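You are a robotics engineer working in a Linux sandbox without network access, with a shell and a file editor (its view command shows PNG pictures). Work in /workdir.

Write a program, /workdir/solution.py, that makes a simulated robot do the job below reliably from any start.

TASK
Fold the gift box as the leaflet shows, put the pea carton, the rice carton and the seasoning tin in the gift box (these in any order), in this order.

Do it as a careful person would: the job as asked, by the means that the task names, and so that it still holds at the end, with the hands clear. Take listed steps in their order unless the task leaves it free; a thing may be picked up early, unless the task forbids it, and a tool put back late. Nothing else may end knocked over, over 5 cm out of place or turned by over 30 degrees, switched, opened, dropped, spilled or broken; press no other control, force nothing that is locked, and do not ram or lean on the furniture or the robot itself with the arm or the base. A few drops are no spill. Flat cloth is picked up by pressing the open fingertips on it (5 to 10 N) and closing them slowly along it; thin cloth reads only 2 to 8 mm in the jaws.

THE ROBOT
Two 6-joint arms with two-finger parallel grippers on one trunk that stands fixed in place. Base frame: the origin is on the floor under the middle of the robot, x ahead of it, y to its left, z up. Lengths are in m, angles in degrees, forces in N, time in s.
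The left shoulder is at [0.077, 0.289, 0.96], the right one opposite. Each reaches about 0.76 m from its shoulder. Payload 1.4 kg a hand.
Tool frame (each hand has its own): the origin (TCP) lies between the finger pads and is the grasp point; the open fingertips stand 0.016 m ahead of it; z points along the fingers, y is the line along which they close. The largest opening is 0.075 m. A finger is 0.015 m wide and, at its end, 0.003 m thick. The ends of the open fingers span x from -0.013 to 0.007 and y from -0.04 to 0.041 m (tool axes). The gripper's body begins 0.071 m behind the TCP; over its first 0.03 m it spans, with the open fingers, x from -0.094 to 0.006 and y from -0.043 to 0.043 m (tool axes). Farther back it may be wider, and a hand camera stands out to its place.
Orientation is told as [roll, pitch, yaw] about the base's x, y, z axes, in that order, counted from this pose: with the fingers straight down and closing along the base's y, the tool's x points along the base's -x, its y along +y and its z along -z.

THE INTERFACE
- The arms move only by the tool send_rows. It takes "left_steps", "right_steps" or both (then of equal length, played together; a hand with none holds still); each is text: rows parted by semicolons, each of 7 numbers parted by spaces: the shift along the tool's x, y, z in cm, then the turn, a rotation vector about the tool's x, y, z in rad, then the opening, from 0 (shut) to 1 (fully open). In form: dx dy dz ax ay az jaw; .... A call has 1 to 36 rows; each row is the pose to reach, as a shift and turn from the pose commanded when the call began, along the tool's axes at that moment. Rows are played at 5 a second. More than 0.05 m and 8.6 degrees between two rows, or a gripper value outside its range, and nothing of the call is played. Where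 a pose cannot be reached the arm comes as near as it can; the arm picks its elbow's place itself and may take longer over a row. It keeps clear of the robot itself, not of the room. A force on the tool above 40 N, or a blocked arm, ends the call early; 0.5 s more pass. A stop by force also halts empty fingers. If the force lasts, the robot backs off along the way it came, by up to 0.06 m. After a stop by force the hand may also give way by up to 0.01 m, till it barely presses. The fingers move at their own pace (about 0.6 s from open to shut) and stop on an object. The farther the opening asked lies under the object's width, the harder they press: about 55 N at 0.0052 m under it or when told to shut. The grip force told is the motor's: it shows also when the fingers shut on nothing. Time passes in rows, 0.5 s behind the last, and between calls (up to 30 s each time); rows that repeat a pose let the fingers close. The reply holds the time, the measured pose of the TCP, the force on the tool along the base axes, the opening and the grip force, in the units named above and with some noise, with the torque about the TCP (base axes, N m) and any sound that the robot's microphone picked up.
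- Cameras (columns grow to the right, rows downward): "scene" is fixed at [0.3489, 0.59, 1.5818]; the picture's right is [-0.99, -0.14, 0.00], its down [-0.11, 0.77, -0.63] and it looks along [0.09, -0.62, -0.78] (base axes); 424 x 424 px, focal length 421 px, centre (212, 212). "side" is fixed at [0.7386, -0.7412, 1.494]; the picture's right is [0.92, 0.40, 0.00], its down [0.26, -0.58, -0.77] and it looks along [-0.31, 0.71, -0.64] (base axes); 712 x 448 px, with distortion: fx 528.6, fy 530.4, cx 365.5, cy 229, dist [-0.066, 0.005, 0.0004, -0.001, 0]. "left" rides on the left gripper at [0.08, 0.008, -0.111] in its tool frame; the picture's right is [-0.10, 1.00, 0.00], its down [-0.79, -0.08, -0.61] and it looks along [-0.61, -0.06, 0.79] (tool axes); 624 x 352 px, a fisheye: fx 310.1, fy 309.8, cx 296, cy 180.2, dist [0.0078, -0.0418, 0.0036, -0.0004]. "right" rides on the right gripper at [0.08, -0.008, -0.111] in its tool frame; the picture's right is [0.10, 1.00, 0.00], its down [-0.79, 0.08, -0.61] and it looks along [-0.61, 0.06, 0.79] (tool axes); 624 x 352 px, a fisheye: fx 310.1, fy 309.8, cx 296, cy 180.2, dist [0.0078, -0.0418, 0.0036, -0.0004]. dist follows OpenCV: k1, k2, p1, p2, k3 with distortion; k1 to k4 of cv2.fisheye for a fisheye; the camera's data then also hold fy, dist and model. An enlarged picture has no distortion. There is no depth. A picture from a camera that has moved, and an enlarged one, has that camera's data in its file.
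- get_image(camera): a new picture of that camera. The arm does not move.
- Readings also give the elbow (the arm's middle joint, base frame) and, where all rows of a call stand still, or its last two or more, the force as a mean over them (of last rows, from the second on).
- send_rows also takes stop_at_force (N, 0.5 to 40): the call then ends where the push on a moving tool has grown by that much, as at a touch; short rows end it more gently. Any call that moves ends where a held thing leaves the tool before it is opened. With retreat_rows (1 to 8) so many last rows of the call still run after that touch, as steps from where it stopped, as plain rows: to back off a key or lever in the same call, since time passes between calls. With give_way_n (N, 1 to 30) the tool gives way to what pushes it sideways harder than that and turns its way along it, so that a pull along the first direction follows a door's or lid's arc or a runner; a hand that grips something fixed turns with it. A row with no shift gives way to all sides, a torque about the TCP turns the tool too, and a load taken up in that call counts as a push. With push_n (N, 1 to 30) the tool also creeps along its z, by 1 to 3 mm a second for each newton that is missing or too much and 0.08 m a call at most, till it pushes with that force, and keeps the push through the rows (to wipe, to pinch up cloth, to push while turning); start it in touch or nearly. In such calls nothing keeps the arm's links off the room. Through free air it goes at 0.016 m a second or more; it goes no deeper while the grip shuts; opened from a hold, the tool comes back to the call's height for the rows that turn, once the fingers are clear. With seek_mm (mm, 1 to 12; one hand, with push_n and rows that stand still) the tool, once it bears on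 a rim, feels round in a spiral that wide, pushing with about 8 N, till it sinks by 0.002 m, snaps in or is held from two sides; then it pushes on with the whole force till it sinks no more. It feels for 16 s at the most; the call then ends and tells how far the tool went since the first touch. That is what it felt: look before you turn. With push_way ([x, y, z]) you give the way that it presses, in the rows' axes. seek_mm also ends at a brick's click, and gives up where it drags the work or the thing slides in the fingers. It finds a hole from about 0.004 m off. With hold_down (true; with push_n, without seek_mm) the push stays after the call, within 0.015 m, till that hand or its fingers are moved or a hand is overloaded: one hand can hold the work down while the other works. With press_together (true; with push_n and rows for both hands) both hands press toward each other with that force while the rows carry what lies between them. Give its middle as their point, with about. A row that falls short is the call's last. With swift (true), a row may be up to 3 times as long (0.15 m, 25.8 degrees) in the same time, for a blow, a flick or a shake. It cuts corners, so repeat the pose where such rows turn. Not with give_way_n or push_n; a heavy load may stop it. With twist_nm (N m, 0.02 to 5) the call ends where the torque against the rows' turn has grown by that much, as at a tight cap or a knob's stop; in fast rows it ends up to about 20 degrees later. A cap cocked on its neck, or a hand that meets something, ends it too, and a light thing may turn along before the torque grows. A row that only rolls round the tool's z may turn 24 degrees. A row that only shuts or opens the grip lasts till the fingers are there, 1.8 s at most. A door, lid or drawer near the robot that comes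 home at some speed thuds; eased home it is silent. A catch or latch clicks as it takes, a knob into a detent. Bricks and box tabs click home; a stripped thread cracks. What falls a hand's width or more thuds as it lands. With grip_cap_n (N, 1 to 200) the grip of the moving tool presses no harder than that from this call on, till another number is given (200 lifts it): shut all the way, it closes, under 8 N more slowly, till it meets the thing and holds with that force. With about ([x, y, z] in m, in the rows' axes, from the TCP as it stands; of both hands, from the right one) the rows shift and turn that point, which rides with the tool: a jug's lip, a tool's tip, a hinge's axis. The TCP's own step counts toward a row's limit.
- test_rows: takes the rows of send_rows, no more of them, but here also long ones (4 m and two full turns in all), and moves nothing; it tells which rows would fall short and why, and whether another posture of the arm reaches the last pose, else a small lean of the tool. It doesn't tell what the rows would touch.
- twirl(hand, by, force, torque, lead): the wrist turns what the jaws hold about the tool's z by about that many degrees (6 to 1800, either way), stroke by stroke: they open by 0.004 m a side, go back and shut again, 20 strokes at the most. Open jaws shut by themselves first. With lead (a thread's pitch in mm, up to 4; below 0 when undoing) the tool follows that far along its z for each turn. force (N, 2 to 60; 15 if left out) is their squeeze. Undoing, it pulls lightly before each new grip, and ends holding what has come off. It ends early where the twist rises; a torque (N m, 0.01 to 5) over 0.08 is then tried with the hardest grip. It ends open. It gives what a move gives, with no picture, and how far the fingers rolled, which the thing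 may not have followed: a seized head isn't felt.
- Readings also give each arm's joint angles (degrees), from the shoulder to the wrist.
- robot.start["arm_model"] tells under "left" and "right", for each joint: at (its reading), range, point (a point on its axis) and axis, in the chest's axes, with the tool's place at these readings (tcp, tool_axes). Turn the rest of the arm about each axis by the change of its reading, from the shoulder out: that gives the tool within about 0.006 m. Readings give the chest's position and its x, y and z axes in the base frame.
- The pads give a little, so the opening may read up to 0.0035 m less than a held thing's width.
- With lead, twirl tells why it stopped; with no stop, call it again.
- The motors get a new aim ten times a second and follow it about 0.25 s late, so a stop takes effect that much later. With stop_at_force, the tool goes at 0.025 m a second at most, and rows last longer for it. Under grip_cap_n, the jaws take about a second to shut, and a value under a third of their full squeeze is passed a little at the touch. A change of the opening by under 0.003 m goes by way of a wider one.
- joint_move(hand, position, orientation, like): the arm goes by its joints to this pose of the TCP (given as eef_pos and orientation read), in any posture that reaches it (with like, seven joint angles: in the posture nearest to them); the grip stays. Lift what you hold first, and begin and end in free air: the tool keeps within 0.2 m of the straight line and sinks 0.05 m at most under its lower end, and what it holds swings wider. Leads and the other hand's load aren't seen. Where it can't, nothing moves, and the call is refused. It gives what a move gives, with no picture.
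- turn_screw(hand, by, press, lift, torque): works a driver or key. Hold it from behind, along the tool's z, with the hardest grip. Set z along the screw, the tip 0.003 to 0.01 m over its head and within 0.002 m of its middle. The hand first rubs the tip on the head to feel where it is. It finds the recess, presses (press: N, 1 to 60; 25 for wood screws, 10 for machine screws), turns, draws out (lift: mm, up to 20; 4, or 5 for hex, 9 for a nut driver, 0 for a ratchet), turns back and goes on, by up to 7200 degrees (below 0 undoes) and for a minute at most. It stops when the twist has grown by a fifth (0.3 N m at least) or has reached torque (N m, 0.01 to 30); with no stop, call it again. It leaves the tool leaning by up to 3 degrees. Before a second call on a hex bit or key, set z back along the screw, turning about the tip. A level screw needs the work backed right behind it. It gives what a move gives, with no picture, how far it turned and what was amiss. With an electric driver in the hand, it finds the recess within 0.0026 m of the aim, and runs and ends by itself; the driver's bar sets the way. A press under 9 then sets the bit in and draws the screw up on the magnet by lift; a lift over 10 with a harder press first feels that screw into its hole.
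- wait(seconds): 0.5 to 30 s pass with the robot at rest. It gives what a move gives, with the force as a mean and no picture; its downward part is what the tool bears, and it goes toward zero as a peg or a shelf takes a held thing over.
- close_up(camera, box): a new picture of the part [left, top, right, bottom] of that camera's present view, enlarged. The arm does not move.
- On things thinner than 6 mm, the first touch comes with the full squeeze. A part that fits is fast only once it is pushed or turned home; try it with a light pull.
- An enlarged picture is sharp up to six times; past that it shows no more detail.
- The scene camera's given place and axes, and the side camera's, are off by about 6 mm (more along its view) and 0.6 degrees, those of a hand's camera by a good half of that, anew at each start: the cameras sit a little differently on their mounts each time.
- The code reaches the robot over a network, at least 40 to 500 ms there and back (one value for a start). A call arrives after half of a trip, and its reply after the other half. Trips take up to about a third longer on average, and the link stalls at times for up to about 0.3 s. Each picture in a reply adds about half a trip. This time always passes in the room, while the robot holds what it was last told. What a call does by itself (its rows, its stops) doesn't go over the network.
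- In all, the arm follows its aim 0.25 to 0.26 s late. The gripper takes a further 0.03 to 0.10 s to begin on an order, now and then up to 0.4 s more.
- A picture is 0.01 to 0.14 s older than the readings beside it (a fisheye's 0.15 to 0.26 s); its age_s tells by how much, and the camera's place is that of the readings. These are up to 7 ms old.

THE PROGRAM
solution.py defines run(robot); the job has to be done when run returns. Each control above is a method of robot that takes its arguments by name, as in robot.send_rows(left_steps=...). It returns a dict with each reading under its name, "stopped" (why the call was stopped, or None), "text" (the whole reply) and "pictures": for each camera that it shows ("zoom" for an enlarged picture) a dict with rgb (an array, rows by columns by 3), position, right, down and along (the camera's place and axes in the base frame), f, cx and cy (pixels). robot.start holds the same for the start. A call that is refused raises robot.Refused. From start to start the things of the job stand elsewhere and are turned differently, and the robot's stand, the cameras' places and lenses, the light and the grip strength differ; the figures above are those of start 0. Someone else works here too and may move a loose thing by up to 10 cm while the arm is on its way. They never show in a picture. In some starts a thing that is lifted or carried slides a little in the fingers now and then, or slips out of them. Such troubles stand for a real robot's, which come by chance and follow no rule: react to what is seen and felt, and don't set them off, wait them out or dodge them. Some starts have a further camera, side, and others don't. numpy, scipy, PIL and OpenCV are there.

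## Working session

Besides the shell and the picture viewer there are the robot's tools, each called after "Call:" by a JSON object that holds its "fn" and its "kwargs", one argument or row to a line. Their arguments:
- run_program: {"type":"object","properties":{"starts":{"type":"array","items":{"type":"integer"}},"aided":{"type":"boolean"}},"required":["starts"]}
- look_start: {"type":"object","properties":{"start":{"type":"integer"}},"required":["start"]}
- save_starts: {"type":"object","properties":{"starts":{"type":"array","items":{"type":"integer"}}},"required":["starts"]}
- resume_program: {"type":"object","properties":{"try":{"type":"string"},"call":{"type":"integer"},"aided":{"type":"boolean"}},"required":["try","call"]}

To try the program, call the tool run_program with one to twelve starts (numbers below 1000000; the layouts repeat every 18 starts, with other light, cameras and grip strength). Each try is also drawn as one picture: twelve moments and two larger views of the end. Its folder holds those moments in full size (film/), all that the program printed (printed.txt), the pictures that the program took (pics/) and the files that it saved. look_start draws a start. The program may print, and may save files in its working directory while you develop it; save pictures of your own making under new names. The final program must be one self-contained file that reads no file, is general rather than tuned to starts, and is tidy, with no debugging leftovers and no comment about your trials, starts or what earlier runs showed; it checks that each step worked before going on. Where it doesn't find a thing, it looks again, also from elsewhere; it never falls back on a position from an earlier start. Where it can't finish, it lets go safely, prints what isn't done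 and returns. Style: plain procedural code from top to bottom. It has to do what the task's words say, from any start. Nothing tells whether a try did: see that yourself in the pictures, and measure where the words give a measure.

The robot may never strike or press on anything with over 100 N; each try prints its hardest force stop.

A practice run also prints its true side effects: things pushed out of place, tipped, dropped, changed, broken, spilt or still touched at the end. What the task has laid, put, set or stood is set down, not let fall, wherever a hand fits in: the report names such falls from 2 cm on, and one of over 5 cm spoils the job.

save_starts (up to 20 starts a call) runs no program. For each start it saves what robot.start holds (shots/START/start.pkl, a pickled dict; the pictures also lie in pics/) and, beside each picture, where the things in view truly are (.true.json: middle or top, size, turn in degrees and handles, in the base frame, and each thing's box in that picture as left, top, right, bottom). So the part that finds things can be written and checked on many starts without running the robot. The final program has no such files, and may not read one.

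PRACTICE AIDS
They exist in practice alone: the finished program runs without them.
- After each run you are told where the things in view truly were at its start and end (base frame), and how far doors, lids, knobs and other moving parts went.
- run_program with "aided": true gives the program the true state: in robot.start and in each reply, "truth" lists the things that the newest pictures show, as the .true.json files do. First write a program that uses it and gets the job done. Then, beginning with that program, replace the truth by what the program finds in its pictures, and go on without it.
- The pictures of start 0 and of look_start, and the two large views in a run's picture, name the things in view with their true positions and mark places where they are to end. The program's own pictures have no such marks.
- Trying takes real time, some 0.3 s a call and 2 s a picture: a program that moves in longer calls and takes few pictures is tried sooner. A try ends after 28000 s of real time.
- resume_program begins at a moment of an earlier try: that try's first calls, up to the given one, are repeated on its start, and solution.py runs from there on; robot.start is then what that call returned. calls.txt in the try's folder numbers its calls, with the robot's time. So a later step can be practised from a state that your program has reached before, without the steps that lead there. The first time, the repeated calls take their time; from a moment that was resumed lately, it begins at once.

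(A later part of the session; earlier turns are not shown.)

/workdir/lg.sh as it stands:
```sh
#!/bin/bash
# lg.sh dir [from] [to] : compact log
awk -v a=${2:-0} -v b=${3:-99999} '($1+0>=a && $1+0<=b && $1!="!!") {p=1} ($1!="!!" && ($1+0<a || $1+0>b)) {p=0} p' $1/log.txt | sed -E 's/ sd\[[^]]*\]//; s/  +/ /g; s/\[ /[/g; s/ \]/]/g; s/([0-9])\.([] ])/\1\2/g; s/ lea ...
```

```bash
cd /workdir && cat src/c_drag.py src/d_walls.py src/f_goods.py
```

```text
# ---------------------------------------------------------------- sliding the flat blank

def between(start, goal, share):
    return level_frame(*(start[:2, 3] + share * (goal[:2, 3] - start[:2, 3])),
                       heading(start) + share * wrap(heading(goal) - heading(start)))


def drag(hand, goal, load=16):
    """Press both fingertips on the flat card, each on a panel of its own, and slide the box to a pose."""
    start = S.box
    grasps = [(vec(95 * s, 128 * e, CARD), axes(closing)) for s in SIDES for e in SIDES for closing in (90, -90)
              if apply(goal, (95 * s, 128 * e, 0))[0] > S.table_edge + 45]
    spot, R = max(grasps, key=lambda grasp: room(hand, *[between(start, goal, share) @ frame(grasp[1], grasp[0] + TIP)
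                                                        for share in (0, 0.5, 1)]))
    spread(hand)
    sight(hand, spot + UP * 100, R)
    T = land(hand, spot, R, load)
    spot, R = apply(T, TIP), T[:3, :3]
    start, friction = S.box, 0.3
    count = int(max(np.linalg.norm(goal - start) / 12, abs(wrap(heading(goal) - heading(start))) / 4)) + 1
    for first in range(0, count, 4):
        path = []
        for k in range(first + 1, min(first + 4, count) + 1):
            before = apply(S.box, spot)
            S.box = between(start, goal, k / count)
            ahead = spot - apply(inv(S.box), before)
            path.append(pose(hand, spot, R, TIP, load * (friction * ahead / np.linalg.norm(ahead) - UP)))
        stopped = move(hand, *path)
        dbg('drag', hand)
        lag = apply(in_box(hand), TIP) - spot
        if stopped or np.linalg.norm(lag) > 35:
            break
        S.height_error[hand] += lag[2]
        force = S.reply[hand + '_contact_force']
        friction = np.clip(np.hypot(*force[:2]) / max(force[2], 1), 0.2, 0.5)
    S.box = S.box @ shift(*lag[:2])
    relax(hand)
    rise(hand, 90)


def survey_table():
    """Find the blank, and how much free table there is between its front edge and the leaflet."""
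    hand = 'left'
    for x, y, yaw in ((None,) * 3, (330, 200, 0), (380, 330, -60), (380, 100, 0)):
        if x:
            travel(hand, frame(spin('z', yaw) @ DOWN, (x, y, S.table + 220)))
        calibrate_mount(hand)
        if find_box(hand):
            break
    else:
        raise Trouble('the box is not to be seen')
    extent = np.vstack([apply(S.box @ T, np.c_[outline, 0 * outline[:, 0]]) for T, outline in panels(S.angles)])[:, 0]
    travel(hand, frame(spin('z', 90) @ DOWN, (380, 270, S.table + 220)))
    calibrate_mount(hand)
    look(hand)
    picture = sort_pixels(hand)
    x, y = np.meshgrid(np.arange(100, 720, 5), np.arange(180, 480, 10), indexing='ij')
    uv = pixels(picture, apply(inv(picture['pose']), np.dstack([x, y, 0 * x + S.table]))).astype(np.float32)
    free, grey = (cv2.remap(mask.astype(np.uint8), uv[..., 0], uv[..., 1], cv2.INTER_NEAREST).sum(1)
                  for mask in (picture['wood'] | picture['card'], picture[TIN]))
    blocked = x[grey > 2 + 0.2 * free, 0]
    S.table_edge = blocked[blocked < extent.min() + 20].max(initial=100)
    S.leaflet = blocked[blocked > extent.max() - 20].min(initial=720)
    S.turning_spot = (max(min(S.leaflet - 245, 330), S.table_edge + 60, 275), 305)
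    dbg('edge %.0f leaflet %.0f blank %.0f %.0f' % (S.table_edge, S.leaflet, extent.min(), extent.max())); dbg_good(picture, TIN, None, 0)


# ---------------------------------------------------------------- the long walls

def pinch(hand, edge, closing, side, tilt=42, cap=16, load=25):
    """Crease a flat panel: one finger pins the card behind its hinge, the other draws its edge up."""
    R = axes(closing, -2.3 * side)
    outward = side * axes(closing)[:, 1]
    point = edge + outward * (6 - OPEN / 2) + UP * CARD / 2
    spread(hand)
    land(hand, point, R, load, finger(-side, 0.25 * OPEN))
    width = grip(hand, cap)
    dbg('pinch', hand)
    if width > 50:
        T, pin = in_box(hand), finger(-side, width)
        move(hand, *[pose(hand, apply(T, pin), rotmat(np.cross(outward, UP) * lean) @ T[:3, :3], pin,
                          -3 * outward - load * UP) for lean in np.arange(6, tilt + 1, 6)], rate=8.5)
        dbg('   tilt', hand)
    spread(hand)
    move(hand, measured(hand), shift(z=40) @ measured(hand) @ shift(z=-30), step=15)


def wall_axes(s, lean):
    """Jaws across a long wall, the hand leaning this far toward the middle of the box."""
    return axes(180, -s * lean)


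def along_wall():
    """The place along the walls where the left arm works most freely."""
    return np.clip(max(325, S.table_edge + 45) - S.box[0, 3], -50, 70)


def look_at_wall(s, *guesses):
    """Measure the box from over a low wall, or from its middle, where a high one is not seen edge on."""
    spot = vec(s * 60, along_wall(), 95) if guesses[0] < 45 else vec(0, along_wall(), 115)
    spread('left')
    sight('left', spot, wall_axes(s, 0), {('wall', s): 8, ('wall', -s): 2}, [{('wall', s): angle} for angle in guesses])
    return S.angles['wall', s]


def fold_wall(hand, s, peak):
    """Take a partly raised wall between the jaws, bend it far inward and hold it there till the crease has set."""
    angle, depth = S.angles['wall', s], 16
    first, radius = max(angle, 45), WALL - depth
    hinge = vec(s * HALF_WIDTH, along_wall(), CARD / 2)
    on_wall = lambda a, r: hinge + r * vec(s * cos(a), 0, sin(a))
    bent = lambda a: pose(hand, on_wall(a, radius), wall_axes(s, a - 90), force=-UP * np.interp(a, [45, 90, 138, 156], [0, 3, 8, 24]))
    edge, R, at = on_wall(angle, WALL), wall_axes(s, first - 90), TIP + vec(0, -s * 7, -depth)
    travel(hand, pose(hand, edge, R, at + UP * 60))
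    arrive(hand, pose(hand, edge, R, at + UP * (depth + 10)), jaw=30)
    move(hand, pose(hand, edge, R, at), step=8)
    dbg('astride', hand)
    move(hand, bent(first), jaw=0, step=5, rest=3, grip_cap_n=200)
    dbg('gripped', hand)
    if not 1 < opening(hand) < 6:
        raise Trouble('the left hand missed the wall')
    angles = np.linspace(first, peak, int((peak - first) / 5) + 2)
    move(hand, *map(bent, angles), rate=8.5)
    dbg('over', hand)
    wait(7)
    dbg('held', hand)
    move(hand, *map(bent, np.linspace(peak, sprung(peak), 12)), rate=8.5)
    spread(hand, 30)
    move(hand, measured(hand) @ shift(z=-50))
    S.angles['wall', s] = sprung(peak)
    for e in SIDES:
        S.angles['ear', s, e] = np.interp(peak, [140, 153], [0, -20])


def sprung(peak):
    """The angle to which a crease springs back after it was held at this one."""
    return 0.57 * peak


def lay_lengthwise():
    """Bring the box to point away from the robot, so that the hand can lean far across it."""
    for _ in range(6):
        goal = level_frame(*S.turning_spot, 180 * round(heading(S.box) / 180))
        if np.linalg.norm(goal[:2, 3] - S.box[:2, 3]) < 30 and abs(wrap(heading(goal) - heading(S.box))) < 15:
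            if abs(wrap(heading(S.box))) > 90:
                swap_ends()
            return
        if max(S.angles['wall', s] for s in SIDES) > 60:
            carry(goal)
        else:
            drag('left', goal)
        spread('left')
        sight('left', vec(0, 0, 150), S.box[:3, :3].T @ spin('z', -60) @ DOWN)
    raise Trouble('the blank does not slide into place')


def raise_wall(s, peak):
    guesses = [S.angles['wall', s], 25, 55]
    for _ in range(7):
        lay_lengthwise()
        angle = look_at_wall(s, *guesses)
        if angle > 70:
            return
        if angle < 14:
            pinch('left', vec(s * (HALF_WIDTH + WALL * cos(angle)), along_wall(), 0), 180, -s)
            guesses = [20, 5, 35]
        else:
            fold_wall('left', s, peak)
            guesses = [sprung(peak), 55, 25]
    raise Trouble('a long wall does not stay up')


# ---------------------------------------------------------------- the goods and how they look

PEAS, RICE, TIN = GOODS = ('pea carton', 'rice carton', 'seasoning tin')
TALL = 44
WIDTH = {PEAS: 44, RICE: 44, TIN: 50}
TINTS = {PEAS: (-0.45, -0.1), RICE: (0, -0.48), TIN: (-0.15, 0.27), 'card': (0.56, 0.23), 'wood': (0, 0)}


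def corners(name):
    """The corners of a thing, from its middle; a carton's length lies along X."""
    ring = [(25 * cos(a), 25 * sin(a)) for a in range(0, 360, 15)] if name == TIN else rectangle(-47.5, 47.5, -22, 22)
    return np.array([(x, y, side * TALL / 2) for x, y in ring for side in SIDES])


def shadow(picture, points):
    """The pixels that a convex body with these corners covers."""
    uv = np.clip(pixels(picture, apply(inv(picture['pose']), points)), -2000, 2000)
    hull = cv2.convexHull(np.round(16 * uv).astype(np.int32))
    return cv2.fillConvexPoly(np.zeros(picture['rgb'].shape[:2], np.uint8), hull, 1, shift=4).view(bool)


def grow(mask, reach):
    return cv2.dilate(mask.astype(np.uint8), np.ones((2 * reach + 1,) * 2, np.uint8)).view(bool)


def sort_pixels(hand):
    """A new picture, placed where the hand truly is, with a mask for each colour and one for what is hidden."""
    picture = photograph(hand)
    picture['pose'] = actual(hand) @ inv(measured(hand)) @ picture['pose']
    own = [[(6, 36 * s, 19), (6, 43 * s, 19), (6, 66 * s, -56), (6, 50 * s, -85), (-70, 35 * s, -62)] for s in SIDES]
    own.append([(8, y, z) for y in (-52, 0, 52) for z in (-62, -95)])
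    hidden = grow(np.any([shadow(picture, apply(actual(hand), part)) for part in own], 0)
                  | (picture['smooth'].max(-1) < 16), 5)
    tints = tint(picture['smooth']) - WOOD
    nearest = np.argmin([np.linalg.norm(tints - colour, axis=-1) for colour in TINTS.values()], 0)
    return dict(picture, hidden=hidden, **{name: (nearest == k) & ~hidden for k, name in enumerate(TINTS)})


def blobs(mask):
    """The larger patches of a mask, each filled out to its convex hull; the largest first."""
    clean = solid(mask)
    count, labels, stats, _ = cv2.connectedComponentsWithStats(grow(clean, 2).astype(np.uint8))
    return [cv2.fillConvexPoly(np.zeros_like(clean), cv2.convexHull(cv2.findNonZero(clean * (labels == k))), 1).view(bool)
            for k in 1 + np.argsort(-stats[1:, cv2.CC_STAT_AREA])[:6] if stats[k, cv2.CC_STAT_AREA] > 250]


def fit_good(picture, name, blob, unknown):
    """The pose in which a thing's outline best matches a patch of its colour, and how well (1 at best)."""
    level = S.table + 7 + TALL / 2
    x, y = np.meshgrid(np.arange(S.table_edge + 15, 800, 6), np.arange(-550, 450, 6))
    uv = pixels(picture, apply(inv(picture['pose']), np.dstack([x, y, 0 * x + level])))
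    miss = np.linalg.norm(uv - np.mean(np.nonzero(blob), 1)[::-1], axis=-1)
    if miss.min() > 8:
        return None, 0
    gain, points = np.where(blob, 1, np.where(unknown, 0, -1)).astype(np.int8), corners(name)
    place = lambda v: frame(spin('z', v[3]), v[:3])
    score = lambda v: gain[shadow(picture, apply(place(v), points))].sum() / blob.sum() - 0.01 * ((v[2] - level) / 8) ** 2
    toward = vec(x.flat[miss.argmin()], y.flat[miss.argmin()], level) - picture['pose'][:3, 3]
    v = max([np.r_[picture['pose'][:3, 3] + toward, yaw] for yaw in range(0, 180, 15)], key=score)
    best, ways = score(v), np.vstack([np.eye(4)[[0, 1, 3]], np.r_[toward / np.linalg.norm(toward), 0]])
    for step in (12, 6, 3, 1.5, 0.7):
        for _ in range(6):
            better = max([v + step * side * way for way in ways for side in SIDES], key=score)
            if score(better) <= best:
                break
            v, best = better, score(better)
    covered = shadow(picture, apply(place(v), points))
    overlap = (covered & blob).sum()
    return place(v), min(overlap / ((covered & ~unknown) | blob).sum(), 1.5 * overlap / covered.sum())


def find_goods(names):
    """Look for these things with the right hand's camera. Tells which of them it made out."""
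    picture = sort_pixels('right')
    patches = {name: blobs(picture[name]) for name in (PEAS, RICE)}
    cartons = np.any([picture['hidden']] + [found[0] for found in patches.values() if found], 0)
    patches[TIN] = blobs(picture[TIN] & ~grow(cartons, 2))
    seen = []
    for name in names:
        unknown = cartons | picture['card']
        place, match = max([fit_good(picture, name, blob, unknown) for blob in patches[name]],
                           key=lambda fit: fit[1], default=(None, 0))
        dbg_good(picture, name, place, match)
        if match > 0.78:
            S.goods[name] = place
            seen.append(name)
    return seen


def survey_goods(names):
    """Look from one place after another till these things are found. Tells which were."""
    spread('right')
    missing = set(names)
    for x, y, height, yaw in ((310, -170, 240, 0), (410, -170, 200, 0), (330, -330, 220, 0), (330, 0, 190, 20),
                              (420, -300, 200, 70), (340, 60, 170, 100)):
        if missing:
            travel('right', frame(spin('z', yaw) @ DOWN, (x, y, S.table + height)))
            calibrate_mount('right')
            missing -= set(find_goods(missing))
    return set(names) - missing


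# ---------------------------------------------------------------- packing

SLOTS = {PEAS: -58, RICE: 58, TIN: 0}           # along the box; the cartons lie across it
PADS = TIP - vec(3, 0, 6)                       # the point of the tool that comes to a thing's middle


def clear_pose(x, y, direction):
    """The pose of the box, from this y on leftward, that keeps it off the goods and their board."""
    reach = np.abs(np.vstack([apply(T, np.c_[outline, 0 * outline[:, 0]]) for T, outline in panels(S.angles)])).max(0)
    for y in range(y, 300, 5):
        T = level_frame(x, y, direction)
        spots = [apply(inv(T), good[:3, 3]) for good in S.goods.values()]
        if all(np.linalg.norm(np.maximum(np.abs(spot) - (HALF_WIDTH, reach[1], 99), 0)) > 100 for spot in spots):
            break
    return T


def slot(name):
    return S.box @ shift(0, SLOTS[name], CARD + TALL / 2)


def around(middle, closing, lean, pitch, at=PADS):
    """The command that has the right hand's jaws round a thing with this middle."""
    return command('right', middle @ frame(axes(closing, lean, pitch), UP * 0.4 * abs(lean)) @ shift(*-at))


def plan_transfer(name):
    """The most upright way to take a thing and set it down level: closing directions for both, lean and pitch."""
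    def easiest(middle, closings, lean, pitch):
        poses = [around(middle, closing, lean, pitch) for closing in closings]
        return max(zip([room('right', T, T @ shift(z=-75), shift(z=90) @ T) for T in poses], closings))

    if name == TIN:
        takes, sets, leans = range(0, 360, 45), (0, 30, 150, 180, 210, 330), [0]
    else:
        takes, sets, leans = (90, 270), (90, 270), (0, 8, -8, 16, -16, 24, -24)
    pitches = {pitch: easiest(slot(name), sets, 0, pitch) for pitch in (0, -10, 10, -20, -30, -40)}
    for lean, pitch in sorted([(lean, pitch) for lean in leans for pitch in pitches if pitches[pitch][0] > 6],
                              key=lambda tilt: 2 * abs(tilt[0]) + abs(tilt[1])):
        space, closing = easiest(S.goods[name], takes, lean, pitch)
        if space > 6:
            return closing, pitches[pitch][1], lean, pitch
    raise Trouble('the %s is out of reach' % name)


def take_good(name):
    """Grip a thing and lift it. Tells how to turn the hand over the box, where the thing sits in it, and where it was."""
    hand = 'right'
    spread(hand)
    for _ in range(4):
        expected = S.goods[name]
        closing, set_closing, lean, pitch = plan_transfer(name)
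        dbg('plan %s %s' % (name, (closing, set_closing, lean, pitch)))
        travel(hand, around(expected, closing, lean, pitch) @ shift(z=-85))
        if not find_goods([name]):
            if not survey_goods([name]):
                break
            continue
        change = inv(expected) @ S.goods[name]
        twist = 0 if name == TIN else wrap(heading(change) - 90, 180)
        middle = S.goods[name] = expected @ frame(spin('z', twist), change[:3, 3])
        if np.linalg.norm(change[:2, 3]) > 25 or abs(twist) > 15:
            continue
        T = around(middle, closing, lean, pitch)
        arrive(hand, T @ shift(z=-45))
        move(hand, S.aim[hand] @ shift(z=45), step=12)
        at = apply(inv(actual(hand)), middle[:3, 3]) * (1, 0, 1)
        dbg('astride %s' % at, hand)
        if abs(at[2] - PADS[2]) < 16 and abs(grip(hand, 45) - WIDTH[name]) < 6:
            dbg('gripped', hand)
            origin = measured(hand)
            rise(hand, 90)
            return set_closing, pitch, at, origin
        spread(hand)
        move(hand, measured(hand) @ shift(z=-85))
    raise Trouble('the %s could not be gripped' % name)


def check_hold(name):
    if abs(opening('right') - WIDTH[name]) > 8:
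        raise Trouble('the %s slipped out of the fingers' % name)


def lower(name, goal):
    """Lower the held thing to where the hand has this command. Tells whether it got there, and then lets go."""
    hand = 'right'
    arrive(hand, shift(z=70) @ goal)
    move(hand, shift(z=-50) @ S.aim[hand])
    move(hand, shift(z=-27) @ S.aim[hand], step=7, rest=1)
    height = measured(hand)[2, 3] - goal[2, 3]
    dbg('down %.1f' % height, hand)
    check_hold(name)
    if height < 25:
        relax(hand)
        spread(hand, opening(hand) + 10)
    rise(hand, 100)
    return height < 25


def view_box(spot=(10, 0, 150)):
    spread('right')
    closing = max((90, 270), key=lambda closing: room('right', pose('right', vec(*spot), axes(closing, 0, -20))))
    sight('right', vec(*spot), axes(closing, 0, -20))


def pack(name):
    """Set a thing in its place in the box; if that fails, set it back where it was."""
    hand = 'right'
    view_box()
    closing, pitch, at, origin = take_good(name)
    held = frame(axes(closing, 0, pitch).T, at)
    try:
        for _ in range(3):
            expected = S.box
            check_hold(name)
            travel(hand, shift(z=100) @ around(slot(name), closing, 0, pitch, at))
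            check_hold(name)
            picture = photograph(hand)
            picture['smooth'][grow(shadow(picture, apply(measured(hand) @ held, corners(name))), 12)] = np.nan
            seen = look(hand, picture=picture) or find_box(hand, picture=picture)
            if seen and apart(expected, S.box) < 30 and lower(name, around(slot(name), closing, 0, pitch, at)):
                S.goods[name] = slot(name)
                return
        raise Trouble('the %s does not go into the box' % name)
    except (Trouble, S.robot.Refused):
        check_hold(name)
        travel(hand, shift(z=90) @ origin)
        lower(name, origin)
        raise


def inside(name):
    return (np.abs(apply(inv(S.box) @ S.goods[name], corners(name))[:, :2]) < (HALF_WIDTH + 5, EAR_HINGE)).all()


def check_packed():
    """Which things are seen lying in the box."""
    seen = set()
    for spot in ((10, 0, 150), (0, -50, 130), (0, 50, 130)):
        if seen != set(GOODS):
            view_box(spot)
            seen |= set(find_goods(set(GOODS) - seen))
    return {name for name in seen if inside(name)}
```

```bash
cd /workdir && cat src/z_dbg.py src/x4.py src/x5.py sm.sh el.sh st.sh; ls runs | tail -8
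```

```text
import re, pickle
np.set_printoptions(precision=1, suppress=True, linewidth=200)
LOG = open('log.txt', 'w'); LOG2 = open('moves.txt', 'w'); LAST = {}; TR = {}; SEEN = set(); CNT = [0]
def dbg_reply(r):
    if r.get('truth'):
        SEEN.clear()
        for t in r['truth']: TR[t['name']] = t; SEEN.add(t['name'])
    if 'left_eef_pos' in r and r is not S.robot.start:
        CNT[0] += 1
        for h in HANDS:
            if not hasattr(S, 'aim'): break
            if h in LAST and np.abs(LAST[h] - np.r_[measured(h)[:3, 3], opening(h)]).max() < 0.6: continue
            LAST[h] = np.r_[measured(h)[:3, 3], opening(h)]
            D = S.aim[h][:3, 3] - measured(h)[:3, 3]
            print('%5.1f %s at %s rpy %s aim-at %s rot %s F %s M %s o%.1f g%.0f q %s' % (r['time_s'], h[0], measured(h)[:3, 3], vec(*r[h + '_orientation']), D, rotvec(S.aim[h][:3, :3] @ measured(h)[:3, :3].T), vec(*r[h + '_contact_force']), r[h + '_wrist_torque'], opening(h), r[h + '_finger_force'], vec(*r[h + '_joint angles'])[JOINTS].round()), file=LOG2, flush=True)
        ex = [l[:130] for l in r['text'].split('\n') if not re.match(r'(left|right|chest|time|stops)[_ ]', l) and 'as much as was asked' not in l and l.strip()]
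        for l in r['text'].split('\n'):
            if 'as much as was asked' in l: print('      ', l[:200], file=LOG2)
        if ex: print('   !!', ex, file=LOG, flush=True)
def true_angles():
    if 'gift box' not in TR or not hasattr(S, 'box'): return {}
    b = TR['gift box']; flip = 1 if abs(wrap(b['yaw'] - heading(S.box))) < 90 else -1
    out = {}
    for n, t in TR.items():
        if 'now' not in t or not n.startswith('gift box '): continue
        w = n.split()[2:]; e = flip * (1 if 'right' in w else -1); s = flip * (1 if 'front' in w else -1)
        k = ('ear', s, e) if 'ear' in w else ('end', e) if 'outer' in w else ('top', e) if 'top' in w else ('inner', e) if 'inner' in w else ('wall', s)
        out[k] = (t['now'], n in SEEN)
    return out
def nm(k): return k[0][0].replace('e', 'E' if k[0] == 'end' else 'e') + ''.join('+' if v > 0 else '-' for v in k[1:])
def dbg(tag, *hands):
    s = '%4.0f %s' % (S.reply['time_s'], tag)
    for h in hands:
        T = in_box(h); y = T[:3, 1]
        s += ' | %s tip %s lean %.1f F %s o%.1f g%.0f' % (h[0], apply(T, TIP), np.degrees(np.arcsin(y[2])), (S.box[:3, :3].T @ S.reply[h + '_contact_force']).round(), opening(h), S.reply[h + '_finger_force'])
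    if hands and 'gift box' in TR:
        b = TR['gift box']; s += ' | box %s h%.0f t%s ' % ([round(v * 1000) for v in b['centre']], wrap(b['yaw'] - heading(S.box), 180) + heading(S.box), b['tilt'])
        s += ' '.join('%s%s%.0f' % (nm(k), '=' if seen else '?', v) for k, (v, seen) in sorted(true_angles().items()) if abs(v) > 1.5)
    print(s, file=LOG, flush=True)
NF = [0]
def dbg_fit(pic, fit, loose):
    NF[0] += 1; t = true_angles()
    pickle.dump(dict(pic={k: v for k, v in pic.items() if k != 'smooth'}, S={k: v for k, v in vars(S).items() if k != 'robot' and k != 'reply'}, reply={k: v for k, v in S.reply.items() if k != 'pictures'}, loose=loose, truth=t, fit=fit), open('fit%03d.pkl' % NF[0], 'wb'))
    if fit is None: return dbg('fit%d none' % NF[0])
    dbg('fit%d %d/%.3f d%s sd%s ' % (NF[0], fit.matched, fit.misfit, fit.change[:6], fit.doubt[:3]) + ' '.join('%s %.0f~%.0f(%s)' % (nm(k), fit.angles[k], d, '%.0f' % t[k][0] if k in t else '') for k, d in zip(loose, fit.doubt[6:])))
def dbg_snap(name, cam, P=None, r=200):
    if P is None: p = S.robot.get_image(camera=cam); dbg_reply(p); p = p['pictures'][cam]
    else:
        if cam not in S.__dict__.setdefault('dbgcam', {}) or cam in HANDS: S.dbgcam[cam] = {k: v for k, v in prepare(cam, S.robot.get_image(camera=cam)['pictures'][cam]).items() if k != 'smooth'}
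        pic = S.dbgcam[cam]; Q = apply(inv(pic['pose']), P); uv = pixels(pic, Q); w = pic['f'] * r / Q[2]; H, W = pic['rgb'].shape[:2]
        p = S.robot.close_up(camera=cam, box=[int(max(0, uv[0] - w)), int(max(0, uv[1] - w)), int(min(W, uv[0] + w)), int(min(H, uv[1] + w))]); dbg_reply(p); p = p['pictures']['zoom']
    NF[0] += 1; cv2.imwrite('s%03d_%s.png' % (NF[0], name), p['rgb'][:, :, ::-1])
def dbg_true_box(want):
    b = TR['gift box']; S.box = level_frame(b['centre'][0] * 1000, b['centre'][1] * 1000, wrap(b['yaw'] - want, 180) + want)
def dbg_save():
    NF[0] += 1; dbg('SAVE state%03d' % NF[0])
    pickle.dump({k: v for k, v in vars(S).items() if k not in ('robot', 'reply', 'dbgcam')}, open('state%03d.pkl' % NF[0], 'wb'))
def dbg_load(blob):
    import base64; vars(S).update(pickle.loads(base64.b64decode(blob)))
def dbg_good(pic, name, place, match):
    NF[0] += 1; t = TR.get(name)
    s = 'good%d %s match %.2f' % (NF[0], name[:4], match)
    if place is not None:
        s += ' at %s yaw %.0f' % (place[:3, 3], heading(place) - 90)
        if t: s += ' err %s %.0f%s' % (place[:3, 3] - 1000 * vec(*t['centre']), wrap(heading(place) - 90 - t['yaw'], 180), '' if name in SEEN else '?')
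    dbg(s)
    im = pic['rgb'][:, :, ::-1].copy(); im[pic['hidden']] //= 2
    for mask, col in ((pic[name], (255, 0, 0)), (None if place is None else shadow(pic, apply(place, corners(name))), (255, 0, 255))):
        if mask is not None: cv2.drawContours(im, cv2.findContours(mask.astype(np.uint8), cv2.RETR_LIST, cv2.CHAIN_APPROX_NONE)[0], -1, col, 1)
    cv2.putText(im, '%.2f' % match, (5, 340), 0, 0.7, (0, 255, 255), 2); cv2.imwrite('g%03d.png' % NF[0], im)
    pickle.dump(dict(pic={k: v for k, v in pic.items() if k in ('rgb', 'position', 'right', 'down', 'along', 'f', 'fy', 'cx', 'cy', 'dist', 'model')}, S={k: v for k, v in vars(S).items() if k not in ('robot', 'reply', 'dbgcam')}, reply={k: v for k, v in S.reply.items() if k != 'pictures'}, name=name, truth=t), open('good%03d.pkl' % NF[0], 'wb'))


def run(robot):
    begin(robot)
    try:
        fold_box()
        pack_box()
    except (Trouble, robot.Refused) as trouble:
        dbg('GAVE UP %s' % trouble)


def run(robot):
    begin(robot)
    survey_table(); park('right')
    home = S.box
    goal = level_frame(*S.turning_spot, 180 * round(heading(S.box) / 180))
    for load, spots in ((10, ((95, 128), (-95, 128))), (10, ((0, 170),)), (16, ((0, 170),)), (16, ((95, 128), (-95, 128)))):
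        for target in (goal, home):
            turn0 = wrap(heading(target) - heading(S.box))
            try:
                drag('left', target, load, spots)
                sight('left', vec(0, 0, 150), S.box[:3, :3].T @ spin('z', -60) @ DOWN)
            except Trouble as t:
                dbg('TROUBLE %s' % t); back_off(); continue
            dbg('RESULT load %d %s turn %.0f left %.0f off %s' % (load, spots[0], turn0, wrap(heading(target) - heading(S.box)), target[:2, 3] - S.box[:2, 3]))
#!/bin/bash
# sm.sh runprefix : one-line story of each start
for d in runs/$1_start*; do echo "== $d"; awk '$2=="pinch"{printf "P%s ",$1} $2=="land2"{l=$1} $2=="drag"&&l{printf "D%s ",l;l=0} $2=="over"{printf "W%s ",$1} $2=="ear"&&$3=="over"{printf "e%s ",$1} $2=="ear"&&$3!="over"{printf "g"} $2=="carry"{printf "C%s ",$1} $2=="under"{printf "U%s ",$1} $2=="squeezed"{printf "Q "} $2=="top"{printf "T "} $2=="gripped"&&$4=="r"{printf "G%s ",$1} $2=="down"{printf "down%s ",$3} $2=="packed"{printf "%s",substr($0,6,70)} $2=="TROUBLE"||$2=="GAVE"{s=$0; sub(/\|.*/,"",s); printf "\n  [%s] ",s} $2=="SAVE"{printf "S%s ",$1} $1=="!!"{s=substr($0,9,60); sub(/the force on the tool passed its/,"",s); printf "<%s> ",s} $2=="leaned"{printf "L "} $2=="refused"{printf "R "}' $d/log.txt; echo; done
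#!/bin/bash
# el.sh dir from to : log of the end closing, short
W=400 ./lg.sh $1 $2 $3 | sed -E 's/ \| box \[[^]]*\] h[-0-9]*//; s/ [ew][-+]+\?[-0-9]+//g; s/ [Eite]-[-+]?[=?][-0-9]+//g; s/ e\+-=[0-9]+//; s/ g[0-9]+//g' | cut -c1-${W:-170}
#!/bin/bash
# st.sh state.pkl|fit.pkl -> src/state.py holding STATE
python3 - "$1" <<'PY'
import sys,pickle,base64
d=pickle.load(open(sys.argv[1],'rb'))
if 'pic' in d: d=d['S']
d.pop('dbgcam',None)
open('/workdir/src/state.py','w').write("STATE = '%s'\n"%base64.b64encode(pickle.dumps(d)).decode())
PY
048_start4
048_start7
049_start1
049_start20
049_start23
049_start24
049_start26
049_start4
```

```bash
cd /workdir && ./sm.sh 049; ./el.sh runs/049_start20 355 520
```

```text
== runs/049_start1
D17 <stopped in row 4 (left hand): the force on the tool passed i> D36 D55 P76 W98 P128 L W147 S163 C163 ge214 ge243 S252 C258 ge315 ge344 S352 U364 Q <heard: click, click']> T S404 C411 U457 Q <heard: click, click']> T S502 C508 S524 G532 down-5.2 G554 down-0.6 G576 down3.3 
  [ 618 TROUBLE pack: the pea carton could not be gripped ] G652 down-7.4 G675 down-0.9 packed {'seasoning tin', 'rice carton'} | r tip [-332.9 -191.1  196.6]
== runs/049_start20
D14 D38 P61 P80 W102 P132 W152 S168 C168 ge220 ge250 S258 C265 ge322 ge351 S360 U372 Q Q Q Q Q Q Q Q Q 
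  [ 505 TROUBLE close_end: the tabs of an end wall have not clicked home ] Q Q Q Q Q Q Q Q Q 
  [ 662 TROUBLE close_end: the tabs of an end wall have not clicked home ] Q Q Q Q Q Q Q Q Q 
  [ 820 TROUBLE close_end: the tabs of an end wall have not clicked home ] 
  [ 830 GAVE UP the tabs of an end wall have not clicked home] 
== runs/049_start23
D20 D43 P66 P86 W108 P140 W162 S178 C178 ge234 ge265 S274 C282 ge341 ge372 S380 U394 Q Q <heard: click, click']> T S438 C446 U494 Q <heard: click, click']> T S544 C552 S570 G580 down-6.7 G604 down2.9 G628 down1.3 packed {'pea carton', 'seasoning tin', 'rice carton'} | r tip [-347.  
== runs/049_start24
D15 D35 D55 P77 D90 P110 L W130 C145 P173 W192 S208 C208 ge256 ge284 S292 C298 ge351 ge379 S387 U398 Q <heard: click, click']> T S435 C442 U482 Q <heard: click, click']> T S527 C533 S548 G556 down0.7 G576 down0.4 G608 down2.5 
  [ 643 TROUBLE pack: the pea carton could not be gripped ] 
  [ 668 TROUBLE pack: the pea carton could not be gripped ] L G684 down15.2 L packed {'pea carton', 'seasoning tin', 'rice carton'} | r tip [-405.2 
== runs/049_start26
D18 D41 D60 P83 <stopped in row 7 (left hand): the force on the tool passed i> W104 P135 C141 W173 S189 C189 ge242 ge272 S280 C287 ge343 ge373 S381 U394 
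  [ 401 TROUBLE close_end: the end flap does not come upright ] U437 Q <heard: click, click']> T S476 C483 U528 Q <heard: click, click']> T S575 C580 S596 G605 down-7.9 G629 down-6.2 G651 down-4.9 
  [ 695 TROUBLE pack: the pea carton could not be gripped ] 
  [ 731 TROUBLE pack: the pea carton could not be gripped ] 
  [ 766 TROUBLE pack: the pea carton could not be gripped ] 
  [ 772 GAVE UP the pea carton could not be gripped] 
== runs/049_start4
D13 D33 P55 P74 L W94 <stopped in row 1 (left hand): the force on the tool passed i> P118 W137 S152 C152 ge200 ge228 S236 C242 ge296 ge323 S331 U342 Q <heard: click, click']> T S379 C385 U427 Q <heard: click, click']> T S470 C474 S489 G497 down-4.7 G517 down-6.5 G537 down-6.7 packed {'pea carton', 'seasoning tin', 'rice carton'} | r tip [-311.3 
 360 fit31 123/0.000 d[-1.2 -2.6 1.7 0.1 0.3 -2.9] w+ 88~1(85) w- 90~1(92)
 360 SAVE state032
 362 fit33 149/0.000 d[-0.8 -7.6 0.6 0.5 -0.6 0.6] E+ 0~2(0) t+ -0~4(0) i+ 0~4(-0)
 370 lifted | l tip [-1.2 250.1 23.5] lean -41.7 F [1 1 -1] o0.0 | r tip [-85.8 -44.8 44.4] F [-0 1 -1] o2.0 t9 w-=92 w+=85
 372 under | l tip [0.4 208.1 21.8] lean -40.9 F [0 3 -1] o0.0 | r tip [-86 -46.1 43.7] F [0 0 -1] o2.0 t9 e++=89 w-=92
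 374 lowered | l tip [1.1 207.8 21.2] lean -40.7 F [1 3 -0] o0.0 | r tip [-86.6 -42.6 26.2] F [-1 -1 9] o2.1 t0 e++=89 E+=17 i+=8 t+=8 w-=92
 378 upright | l tip [0.3 112 51.9] lean -11.7 F [0 7 6] o0.0 t0 e++=91 E+=91 t+=5 w-=92 w+=85
 381 swept | l tip [2.5 139.3 68.8] lean -13.7 F [1 2 -1] o59.9 t0 e++=92 E+=90 i+=4 t+=6 w-=92
 384 swept | l tip [2.9 112.2 54.9] lean -17.7 F [0 2 4] o60.1 t0 e++=92 E+=90 i+=12 t+=51 w-=92
 387 swept | l tip [4.5 94.5 34.3] F [-1 1 6] o31.9 t0 e++=92 E+=90 i+=57 t+=68 w-=92 w+=85
 389 swept | l tip [2.3 101.1 15.5] F [-1 -1 3] o26.5 t0 e++=92 E+=90 i+=86 t+=68 w-=92 w+=85
 390 squeezed | l tip [2.7 106.8 14.5] F [-1 2 5] o8.5 t0 e++=90 E+=90 i+=112 t+=68 w-=92 w+=85
 392 pushed | l tip [2.5 109.7 1.9] F [1 1 13] o9.3 t0 e++=90 E+=90 i+=112 t+=68 w-=92 w+=85
 398 swept | l tip [-1.2 104.5 5.9] F [-0 -1 0] o26.5 t0 e++=89 E+=88 i+=106 t+=54 w-=92 w+=85
 399 squeezed | l tip [0.3 109.2 5.7] F [-2 3 -0] o8.4 t0 e++=90 E+=90 i+=121 t+=59 w-=92 w+=85
 402 pushed | l tip [1.4 110.3 2] F [-0 2 16] o8.9 t0 e++=90 E+=90 i+=119 t+=60 w-=92 w+=85
 407 swept | l tip [-0.1 104.4 11.1] F [1 -1 -0] o25.9 t0 e++=90 E+=89 i+=108 t+=51 w-=92 w+=85
 408 squeezed | l tip [0.4 110 11.7] F [-1 3 -1] o8.3 t0 e++=90 E+=90 i+=122 t+=58 w-=92 w+=85
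 410 pushed | l tip [0.8 110.3 7.5] F [0 1 14] o8.8 t0 e++=90 E+=90 i+=120 t+=60 w-=92 w+=85
 414 open | l tip [0.3 110.2 3.1] F [-0 -1 -0] o30.1 t0 e++=90 E+=89 i+=107 t+=57 w-=92 w+=85
 418 fit34 151/0.000 d[1.2 1.9 -0.4 -0.3 -0.7 0.2] E+ 48~2(52) t+ 53~3(38) i+ 61~4(71)
 426 upright | l tip [-2.1 86.7 56.7] lean -33.6 F [-1 6 -0] o60.5 t0 e++=90 E+=90 i+=71 t+=38 w-=92 w+=85
 428 swept | l tip [-0.2 87.2 51.3] lean -22.8 F [-3 2 1] o60.1 t0 e++=90 E+=90 i+=71 t+=38 w-=92 w+=85
 431 swept | l tip [3.7 97.4 28.6] F [0 3 4] o32.0 t0 e++=90 E+=90 i+=90 t+=47 w-=92 w+=85
 433 swept | l tip [1.6 104.2 13.9] F [-0 -1 2] o25.9 t0 e++=90 E+=90 i+=104 t+=53 w-=92 w+=85
 434 squeezed | l tip [2.5 109.8 13.8] F [2 3 5] o8.4 t0 e++=90 E+=90 i+=121 t+=58 w-=92 w+=85
 437 pushed | l tip [2.1 110.5 2.6] F [1 1 14] o9.3 t0 e++=90 E+=90 i+=119 t+=60 w-=92 w+=85
 441 swept | l tip [-0.9 103.2 4.9] F [-1 1 0] o26.3 t0 e++=90 E+=89 i+=106 t+=53 w-=92 w+=85
 443 squeezed | l tip [0.6 109.6 5] F [0 2 1] o8.5 t0 e++=90 E+=90 i+=121 t+=58 w-=92 w+=85
 445 pushed | l tip [0.9 110.7 1.4] F [0 1 14] o8.9 t0 e++=90 E+=90 i+=119 t+=60 w-=92 w+=85
 450 swept | l tip [-1.9 104.4 11.4] F [-0 -0 -0] o26.1 t0 e++=90 E+=89 i+=109 t+=50 w-=92 w+=85
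 451 squeezed | l tip [-1.1 110.1 11.6] F [1 2 -1] o8.4 t0 e++=90 E+=91 i+=122 t+=57 w-=92 w+=85
 454 pushed | l tip [-1.2 110.7 7.8] F [-1 1 14] o8.8 t0 e++=90 E+=90 i+=120 t+=60 w-=92 w+=85
 458 open | l tip [-1.5 109.9 2.3] F [-1 -1 0] o30.1 t0 e++=90 E+=89 i+=108 t+=57 w-=92 w+=85
 462 fit35 147/0.000 d[-1.4 3 -1.5 -0.3 -0.7 -0.2] E+ 48~2(52) t+ 53~3(38) i+ 61~4(72)
 470 upright | l tip [-2.4 87.1 56.9] lean -33.7 F [1 7 -0] o59.9 t0 e++=90 E+=90 i+=72 t+=38 w-=92 w+=85
 471 swept | l tip [-0.5 87 50.9] lean -22.4 F [-1 3 -0] o59.7 t0 e++=90 E+=90 i+=72 t+=38 w-=92 w+=85
 475 swept | l tip [3.9 98.4 30.5] F [-1 2 3] o32.3 t0 e++=92 E+=88 i+=92 t+=46 w-=92 w+=85
 477 swept | l tip [0.7 103 14.3] F [-1 -0 1] o26.2 t0 e++=92 E+=90 i+=105 t+=52 w-=92 w+=85
 478 squeezed | l tip [1.9 109.1 14.1] F [1 3 3] o8.4 t0 e++=90 E+=90 i+=122 t+=58 w-=92 w+=85
 481 pushed | l tip [1.2 110.5 1.6] F [0 2 13] o9.2 t0 e++=90 E+=90 i+=119 t+=60 w-=92 w+=85
 486 swept | l tip [-1.8 103.5 4.4] F [-1 -1 -0] o26.1 t0 e++=90 E+=89 i+=107 t+=54 w-=92 w+=85
 487 squeezed | l tip [-1.2 109.7 4.9] F [-1 3 -0] o8.4 t0 e++=90 E+=90 i+=122 t+=58 w-=92 w+=85
 489 pushed | l tip [-1 111.8 0.7] F [-1 2 16] o8.9 t0 e++=90 E+=90 i+=119 t+=60 w-=92 w+=85
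 494 swept | l tip [-2.7 103.9 11.4] F [1 1 -2] o26.1 t0 e++=90 E+=89 i+=108 t+=51 w-=92 w+=85
 495 squeezed | l tip [-1 109.5 12] F [0 2 -0] o8.4 t0 e++=90 E+=91 i+=122 t+=57 w-=92 w+=85
 498 pushed | l tip [-1.2 111.1 8.6] F [1 1 14] o8.8 t0 e++=90 E+=90 i+=120 t+=60 w-=92 w+=86
 502 open | l tip [-1.5 110.5 2.7] F [-1 -1 1] o30.1 t0 e++=90 E+=89 i+=108 t+=57 w-=92 w+=86
 505 fit36 143/0.000 d[-1.7 4.4 -1.1 -0.2 -0.9 -0.4] E+ 49~2(52) t+ 53~3(38) i+ 61~4(73)
 505 TROUBLE close_end: the tabs of an end wall have not clicked home | l tip [-27.4 120.1 130.2] F [2 0 -0] o74.6 | r tip [-84.9 -42.1 25.6] F [0 -2 10] o2.1 t0 e++=89 E
 519 fit37 140/0.000 d[-14.8 13 -0.1 0.3 -2 -0.1] w+ 87~1(86) w- 85~1(82)
```

```bash
cd /workdir && for s in 1 4 23 24 26; do echo == $s; ./el.sh runs/049_start$s 300 700 | grep -E "squeezed|pushed|!!|open|top " | head -14; done
```

```text
== 1
 383 squeezed | l tip [1.4 107.9 15.9] F [-2 1 4] o9.1 t0 e++=90 E+=90 i+=110 t+=70 w-=91 w+=88
 !! ['heard: click, click']
 385 pushed | l tip [2 111.1 -0.7] F [-1 2 11] o9.6 t0 e++=90 E+=90 i+=98 t+=83 w-=91 w+=88
 390 open | l tip [1.7 112.2 -2.4] F [-0 0 0] o30.4 t0 e++=90 E+=90 i+=97 t+=82 w-=91 w+=88
 399 top | l tip [-3.8 106.4 50.8] F [-1 0 16] o70.2 t0 e++=90 E+=90 i+=91 t+=88 w-=91 w+=88
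 475 squeezed | l tip [2.7 107.8 17.5] F [-2 1 3] o8.6 t0 e++=90 E+=90 i+=110 t+=71 w-=90
 !! ['heard: click, click']
 478 pushed | l tip [2.4 111.1 7.2] F [1 1 17] o9.4 t0 e++=90 E+=90 i+=100 t+=81 w-=90
 482 open | l tip [3 113.4 4.3] F [-0 1 2] o30.4 t0 e++=90 E+=90 i+=97 t+=82 w-=90
 490 top | l tip [-3 108.4 55.8] F [-1 0 20] o70.2 t0 e++=90 E+=90 i+=92 t+=88 w-=90
== 4
 360 squeezed | l tip [2.6 109.4 15.5] F [-0 1 3] o8.7 t0 e++=90 E+=90 i+=112 t+=68 w-=87 w+=86
 !! ['heard: click, click']
 362 pushed | l tip [2.4 111.3 12.9] F [-1 1 22] o9.3 t0 e++=90 E+=90 i+=100 t+=80 w-=87 w+=86
 366 open | l tip [3 111.9 1.3] F [-0 -0 -1] o30.4 t0 e++=90 E+=90 i+=96 t+=83 w-=87 w+=86
 374 top | l tip [-3.8 108 51.4] F [-3 1 17] o70.2 t0 e++=90 E+=90 i+=92 t+=88 w-=87 w+=86
 444 squeezed | l tip [2.9 109.8 16.8] F [-1 1 5] o8.7 t0 e++=90 E+=90 i+=110 t+=70 w-=88
 !! ['heard: click, click']
 447 pushed | l tip [3.3 111.2 5.9] F [-1 -0 17] o9.3 t0 e++=90 E+=90 i+=99 t+=82 w-=88
 451 open | l tip [3.2 111.6 6.1] F [-0 -0 0] o30.2 t0 e++=90 E+=90 i+=98 t+=81 w-=88
 459 top | l tip [-2.7 108.8 55.4] F [-3 0 20] o69.9 t0 e++=90 E+=90 i+=91 t+=88 w-=88
== 23
 412 squeezed | l tip [4.1 105.6 19.5] F [0 5 7] o16.8 t0 e++=91 E+=90 i+=82 t+=82 w-=89 w+=89
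 416 squeezed | l tip [1.8 110 10.9] F [-1 1 2] o8.8 t0 e++=90 E+=90 i+=107 t+=73 w-=89 w+=89
 !! ['heard: click, click']
 418 pushed | l tip [1.3 110.7 1.5] F [1 1 15] o9.6 t0 e++=90 E+=90 i+=100 t+=80 w-=89 w+=89
 422 open | l tip [2 111.5 0.4] F [-0 1 0] o30.4 t0 e++=90 E+=90 i+=99 t+=80 w-=89 w+=89
 432 top | l tip [-5.8 105.7 50.8] F [-0 -0 16] o70.0 t0 e++=90 E+=90 i+=92 t+=88 w-=89 w+=89
 513 squeezed | l tip [1.7 108.2 14.8] F [-1 1 3] o8.4 t0 e++=90 E+=90 i+=107 t+=73 w-=88
 !! ['heard: click, click']
 516 pushed | l tip [0.5 111 1.9] F [1 1 14] o9.2 t0 e++=90 E+=90 i+=99 t+=82 w-=88
 520 open | l tip [1 112.3 2] F [-0 1 1] o30.4 t0 e++=90 E+=90 i+=98 t+=82 w-=88
 530 top | l tip [-6.5 107.9 54.1] F [3 1 18] o70.0 t0 e++=90 E+=90 i+=89 t+=90 w-=88
== 24
 416 squeezed | l tip [1.5 108.7 16] F [1 2 5] o9.1 t0 e++=90 E+=90 i+=110 t+=70 w-=90 w+=88
 !! ['heard: click, click']
 418 pushed | l tip [0.7 110.8 6.8] F [0 2 17] o9.1 t0 e++=90 E+=90 i+=100 t+=80 w-=90 w+=88
 422 open | l tip [0.8 111.3 2.2] F [-0 0 -0] o30.0 t0 e++=90 E+=90 i+=99 t+=80 w-=90 w+=88
 431 top | l tip [-5.2 107.6 52.2] F [-3 -0 18] o69.9 t0 e++=90 E+=90 i+=90 t+=89 w-=90 w+=88
 501 squeezed | l tip [0.9 109 15.1] F [-0 3 1] o8.7 t0 e++=90 E+=90 i+=105 t+=75 w-=91
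 !! ['heard: click, click']
 503 pushed | l tip [0.1 111.5 7.7] F [-0 1 18] o9.1 t0 e++=90 E+=90 i+=101 t+=80 w-=91
 507 open | l tip [0.6 115.8 3.1] F [1 0 1] o30.0 t0 e++=90 E+=90 i+=98 t+=81 w-=91
 516 top | l tip [-5.8 108.6 54.3] F [-3 0 18] o69.9 t0 e++=90 E+=90 i+=90 t+=90 w-=91
== 26
 454 squeezed | l tip [3.8 108.2 18.5] F [-1 1 3] o8.8 t0 e++=90 E+=90 i+=111 t+=69 w-=88 w+=87
 !! ['heard: click, click']
 457 pushed | l tip [3.3 111 5.4] F [1 1 16] o9.5 t0 e++=90 E+=90 i+=98 t+=83 w-=88 w+=87
 462 open | l tip [2.5 111.2 5.1] F [1 0 0] o30.4 t0 e++=90 E+=90 i+=97 t+=82 w-=88 w+=87
 470 top | l tip [-5 107.3 53.2] F [-4 -0 18] o70.0 t0 e++=90 E+=90 i+=91 t+=89 w-=88 w+=87
 546 squeezed | l tip [3.5 107.9 18.4] F [-2 3 6] o8.4 t0 e++=90 E+=90 i+=110 t+=70 w-=89
 !! ['heard: click, click']
 549 pushed | l tip [3.2 110.5 7.2] F [-0 3 17] o9.5 t0 e++=90 E+=90 i+=99 t+=82 w-=89
 554 open | l tip [3.5 110.9 7] F [1 0 0] o30.1 t0 e++=90 E+=90 i+=98 t+=81 w-=89
 563 top | l tip [-4.3 107.2 53.6] F [-4 1 20] o70.0 t0 e++=90 E+=90 i+=90 t+=89 w-=89
```

```bash
cd /workdir && for s in 1 4 23 24 26; do echo == $s; ./el.sh runs/049_start$s 300 700 | grep -E "swept" | head -4 | cut -c1-130; done; grep -n "" runs/049_start20/calls.txt | awk -F: '{print $0}' | grep -E " 3(59|60|61)\.[0-9]" | head; head -3 runs/049_start20/calls.txt
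```

```text
== 1
 374 swept | l tip [0.8 139 67.7] lean -13.3 F [-0 2 -1] o60.1 t0 e++=91 E+=90 i+=4 t+=6 w-=91
 376 swept | l tip [1.3 114.1 53.7] lean -17.1 F [0 2 4] o60.3 t0 e++=91 E+=90 i+=12 t+=54 w-=91 w+=88
 379 swept | l tip [2.1 96.1 34.1] F [0 2 6] o32.2 t0 e++=91 E+=90 i+=22 t+=100 w-=91 w+=88
 381 swept | l tip [1.2 102.2 16.5] F [0 -2 4] o26.3 t0 e++=90 E+=90 i+=54 t+=99 w-=91 w+=88
== 4
 352 swept | l tip [0.6 140.7 65.3] lean -13.3 F [-1 2 -2] o59.7 t3 e++=90 E+=90 i+=2 t+=7 w-=91 w+=86
 354 swept | l tip [4.2 123.1 54.9] lean -15.2 F [-1 4 4] o60.0 t0 e++=91 E+=91 i+=11 t+=54 w-=88 w+=86
 357 swept | l tip [2.5 97.1 35.4] F [-1 1 6] o31.6 t0 e++=90 E+=90 i+=25 t+=99 w-=88 w+=86
 359 swept | l tip [2.6 103.7 16.6] F [1 -1 4] o23.8 t0 e++=90 E+=90 i+=59 t+=98 w-=88 w+=86
== 23
 404 swept | l tip [1.2 141.5 69] lean -13.3 F [-2 1 -1] o59.6 t2 e++=92 E+=90 i+=5 t+=7 w-=91 w+=89
 406 swept | l tip [4.5 119.9 53.3] lean -15.7 F [1 4 3] o59.6 t0 e++=92 E+=91 i+=12 t+=55 w-=89 w+=89
 409 swept | l tip [4.4 97.6 34.9] F [0 3 6] o32.0 t0 e++=92 E+=90 i+=21 t+=100 w-=89 w+=89
 411 swept | l tip [3.5 103.6 19.5] F [-0 -1 4] o26.0 t0 e++=91 E+=90 i+=51 t+=100 w-=89 w+=89
== 24
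 408 swept | l tip [1.1 142.3 67.4] lean -13.0 F [-2 2 -2] o59.7 t1 e++=93 E+=91 i+=4 t+=6 w-=91
 410 swept | l tip [3 120.4 54.1] lean -15.5 F [-0 2 3] o59.7 t0 e++=95 E+=91 i+=11 t+=57 w-=90 w+=88
 412 swept | l tip [2.2 96.3 35.5] F [0 3 7] o31.5 t0 e++=95 E+=91 i+=23 t+=99 w-=90 w+=88
 415 swept | l tip [0.7 102.6 15.8] F [1 0 1] o26.2 t0 e++=92 E+=90 i+=56 t+=99 w-=90 w+=88
== 26
 446 swept | l tip [1 142.6 66.1] lean -12.9 F [-0 1 -2] o59.8 t3 e++=93 E+=90 i+=3 t+=6 w-=92
 449 swept | l tip [6.1 125 55.6] lean -15.0 F [-0 5 4] o59.8 t0 e++=95 E+=91 i+=11 t+=48 w-=88
 452 swept | l tip [4.4 95.5 34.9] F [-0 3 8] o32.5 t0 e++=93 E+=90 i+=25 t+=99 w-=88 w+=87
 453 swept | l tip [2.9 102.9 18.6] F [2 -1 4] o28.7 t0 e++=92 E+=90 i+=54 t+=99 w-=88 w+=87
207:207 359.5 s joint_move
208:208 359.6 s get_image
209:209 361.8 s joint_move
1 0.1 s get_image
2 0.4 s get_image
3 0.7 s get_image
```

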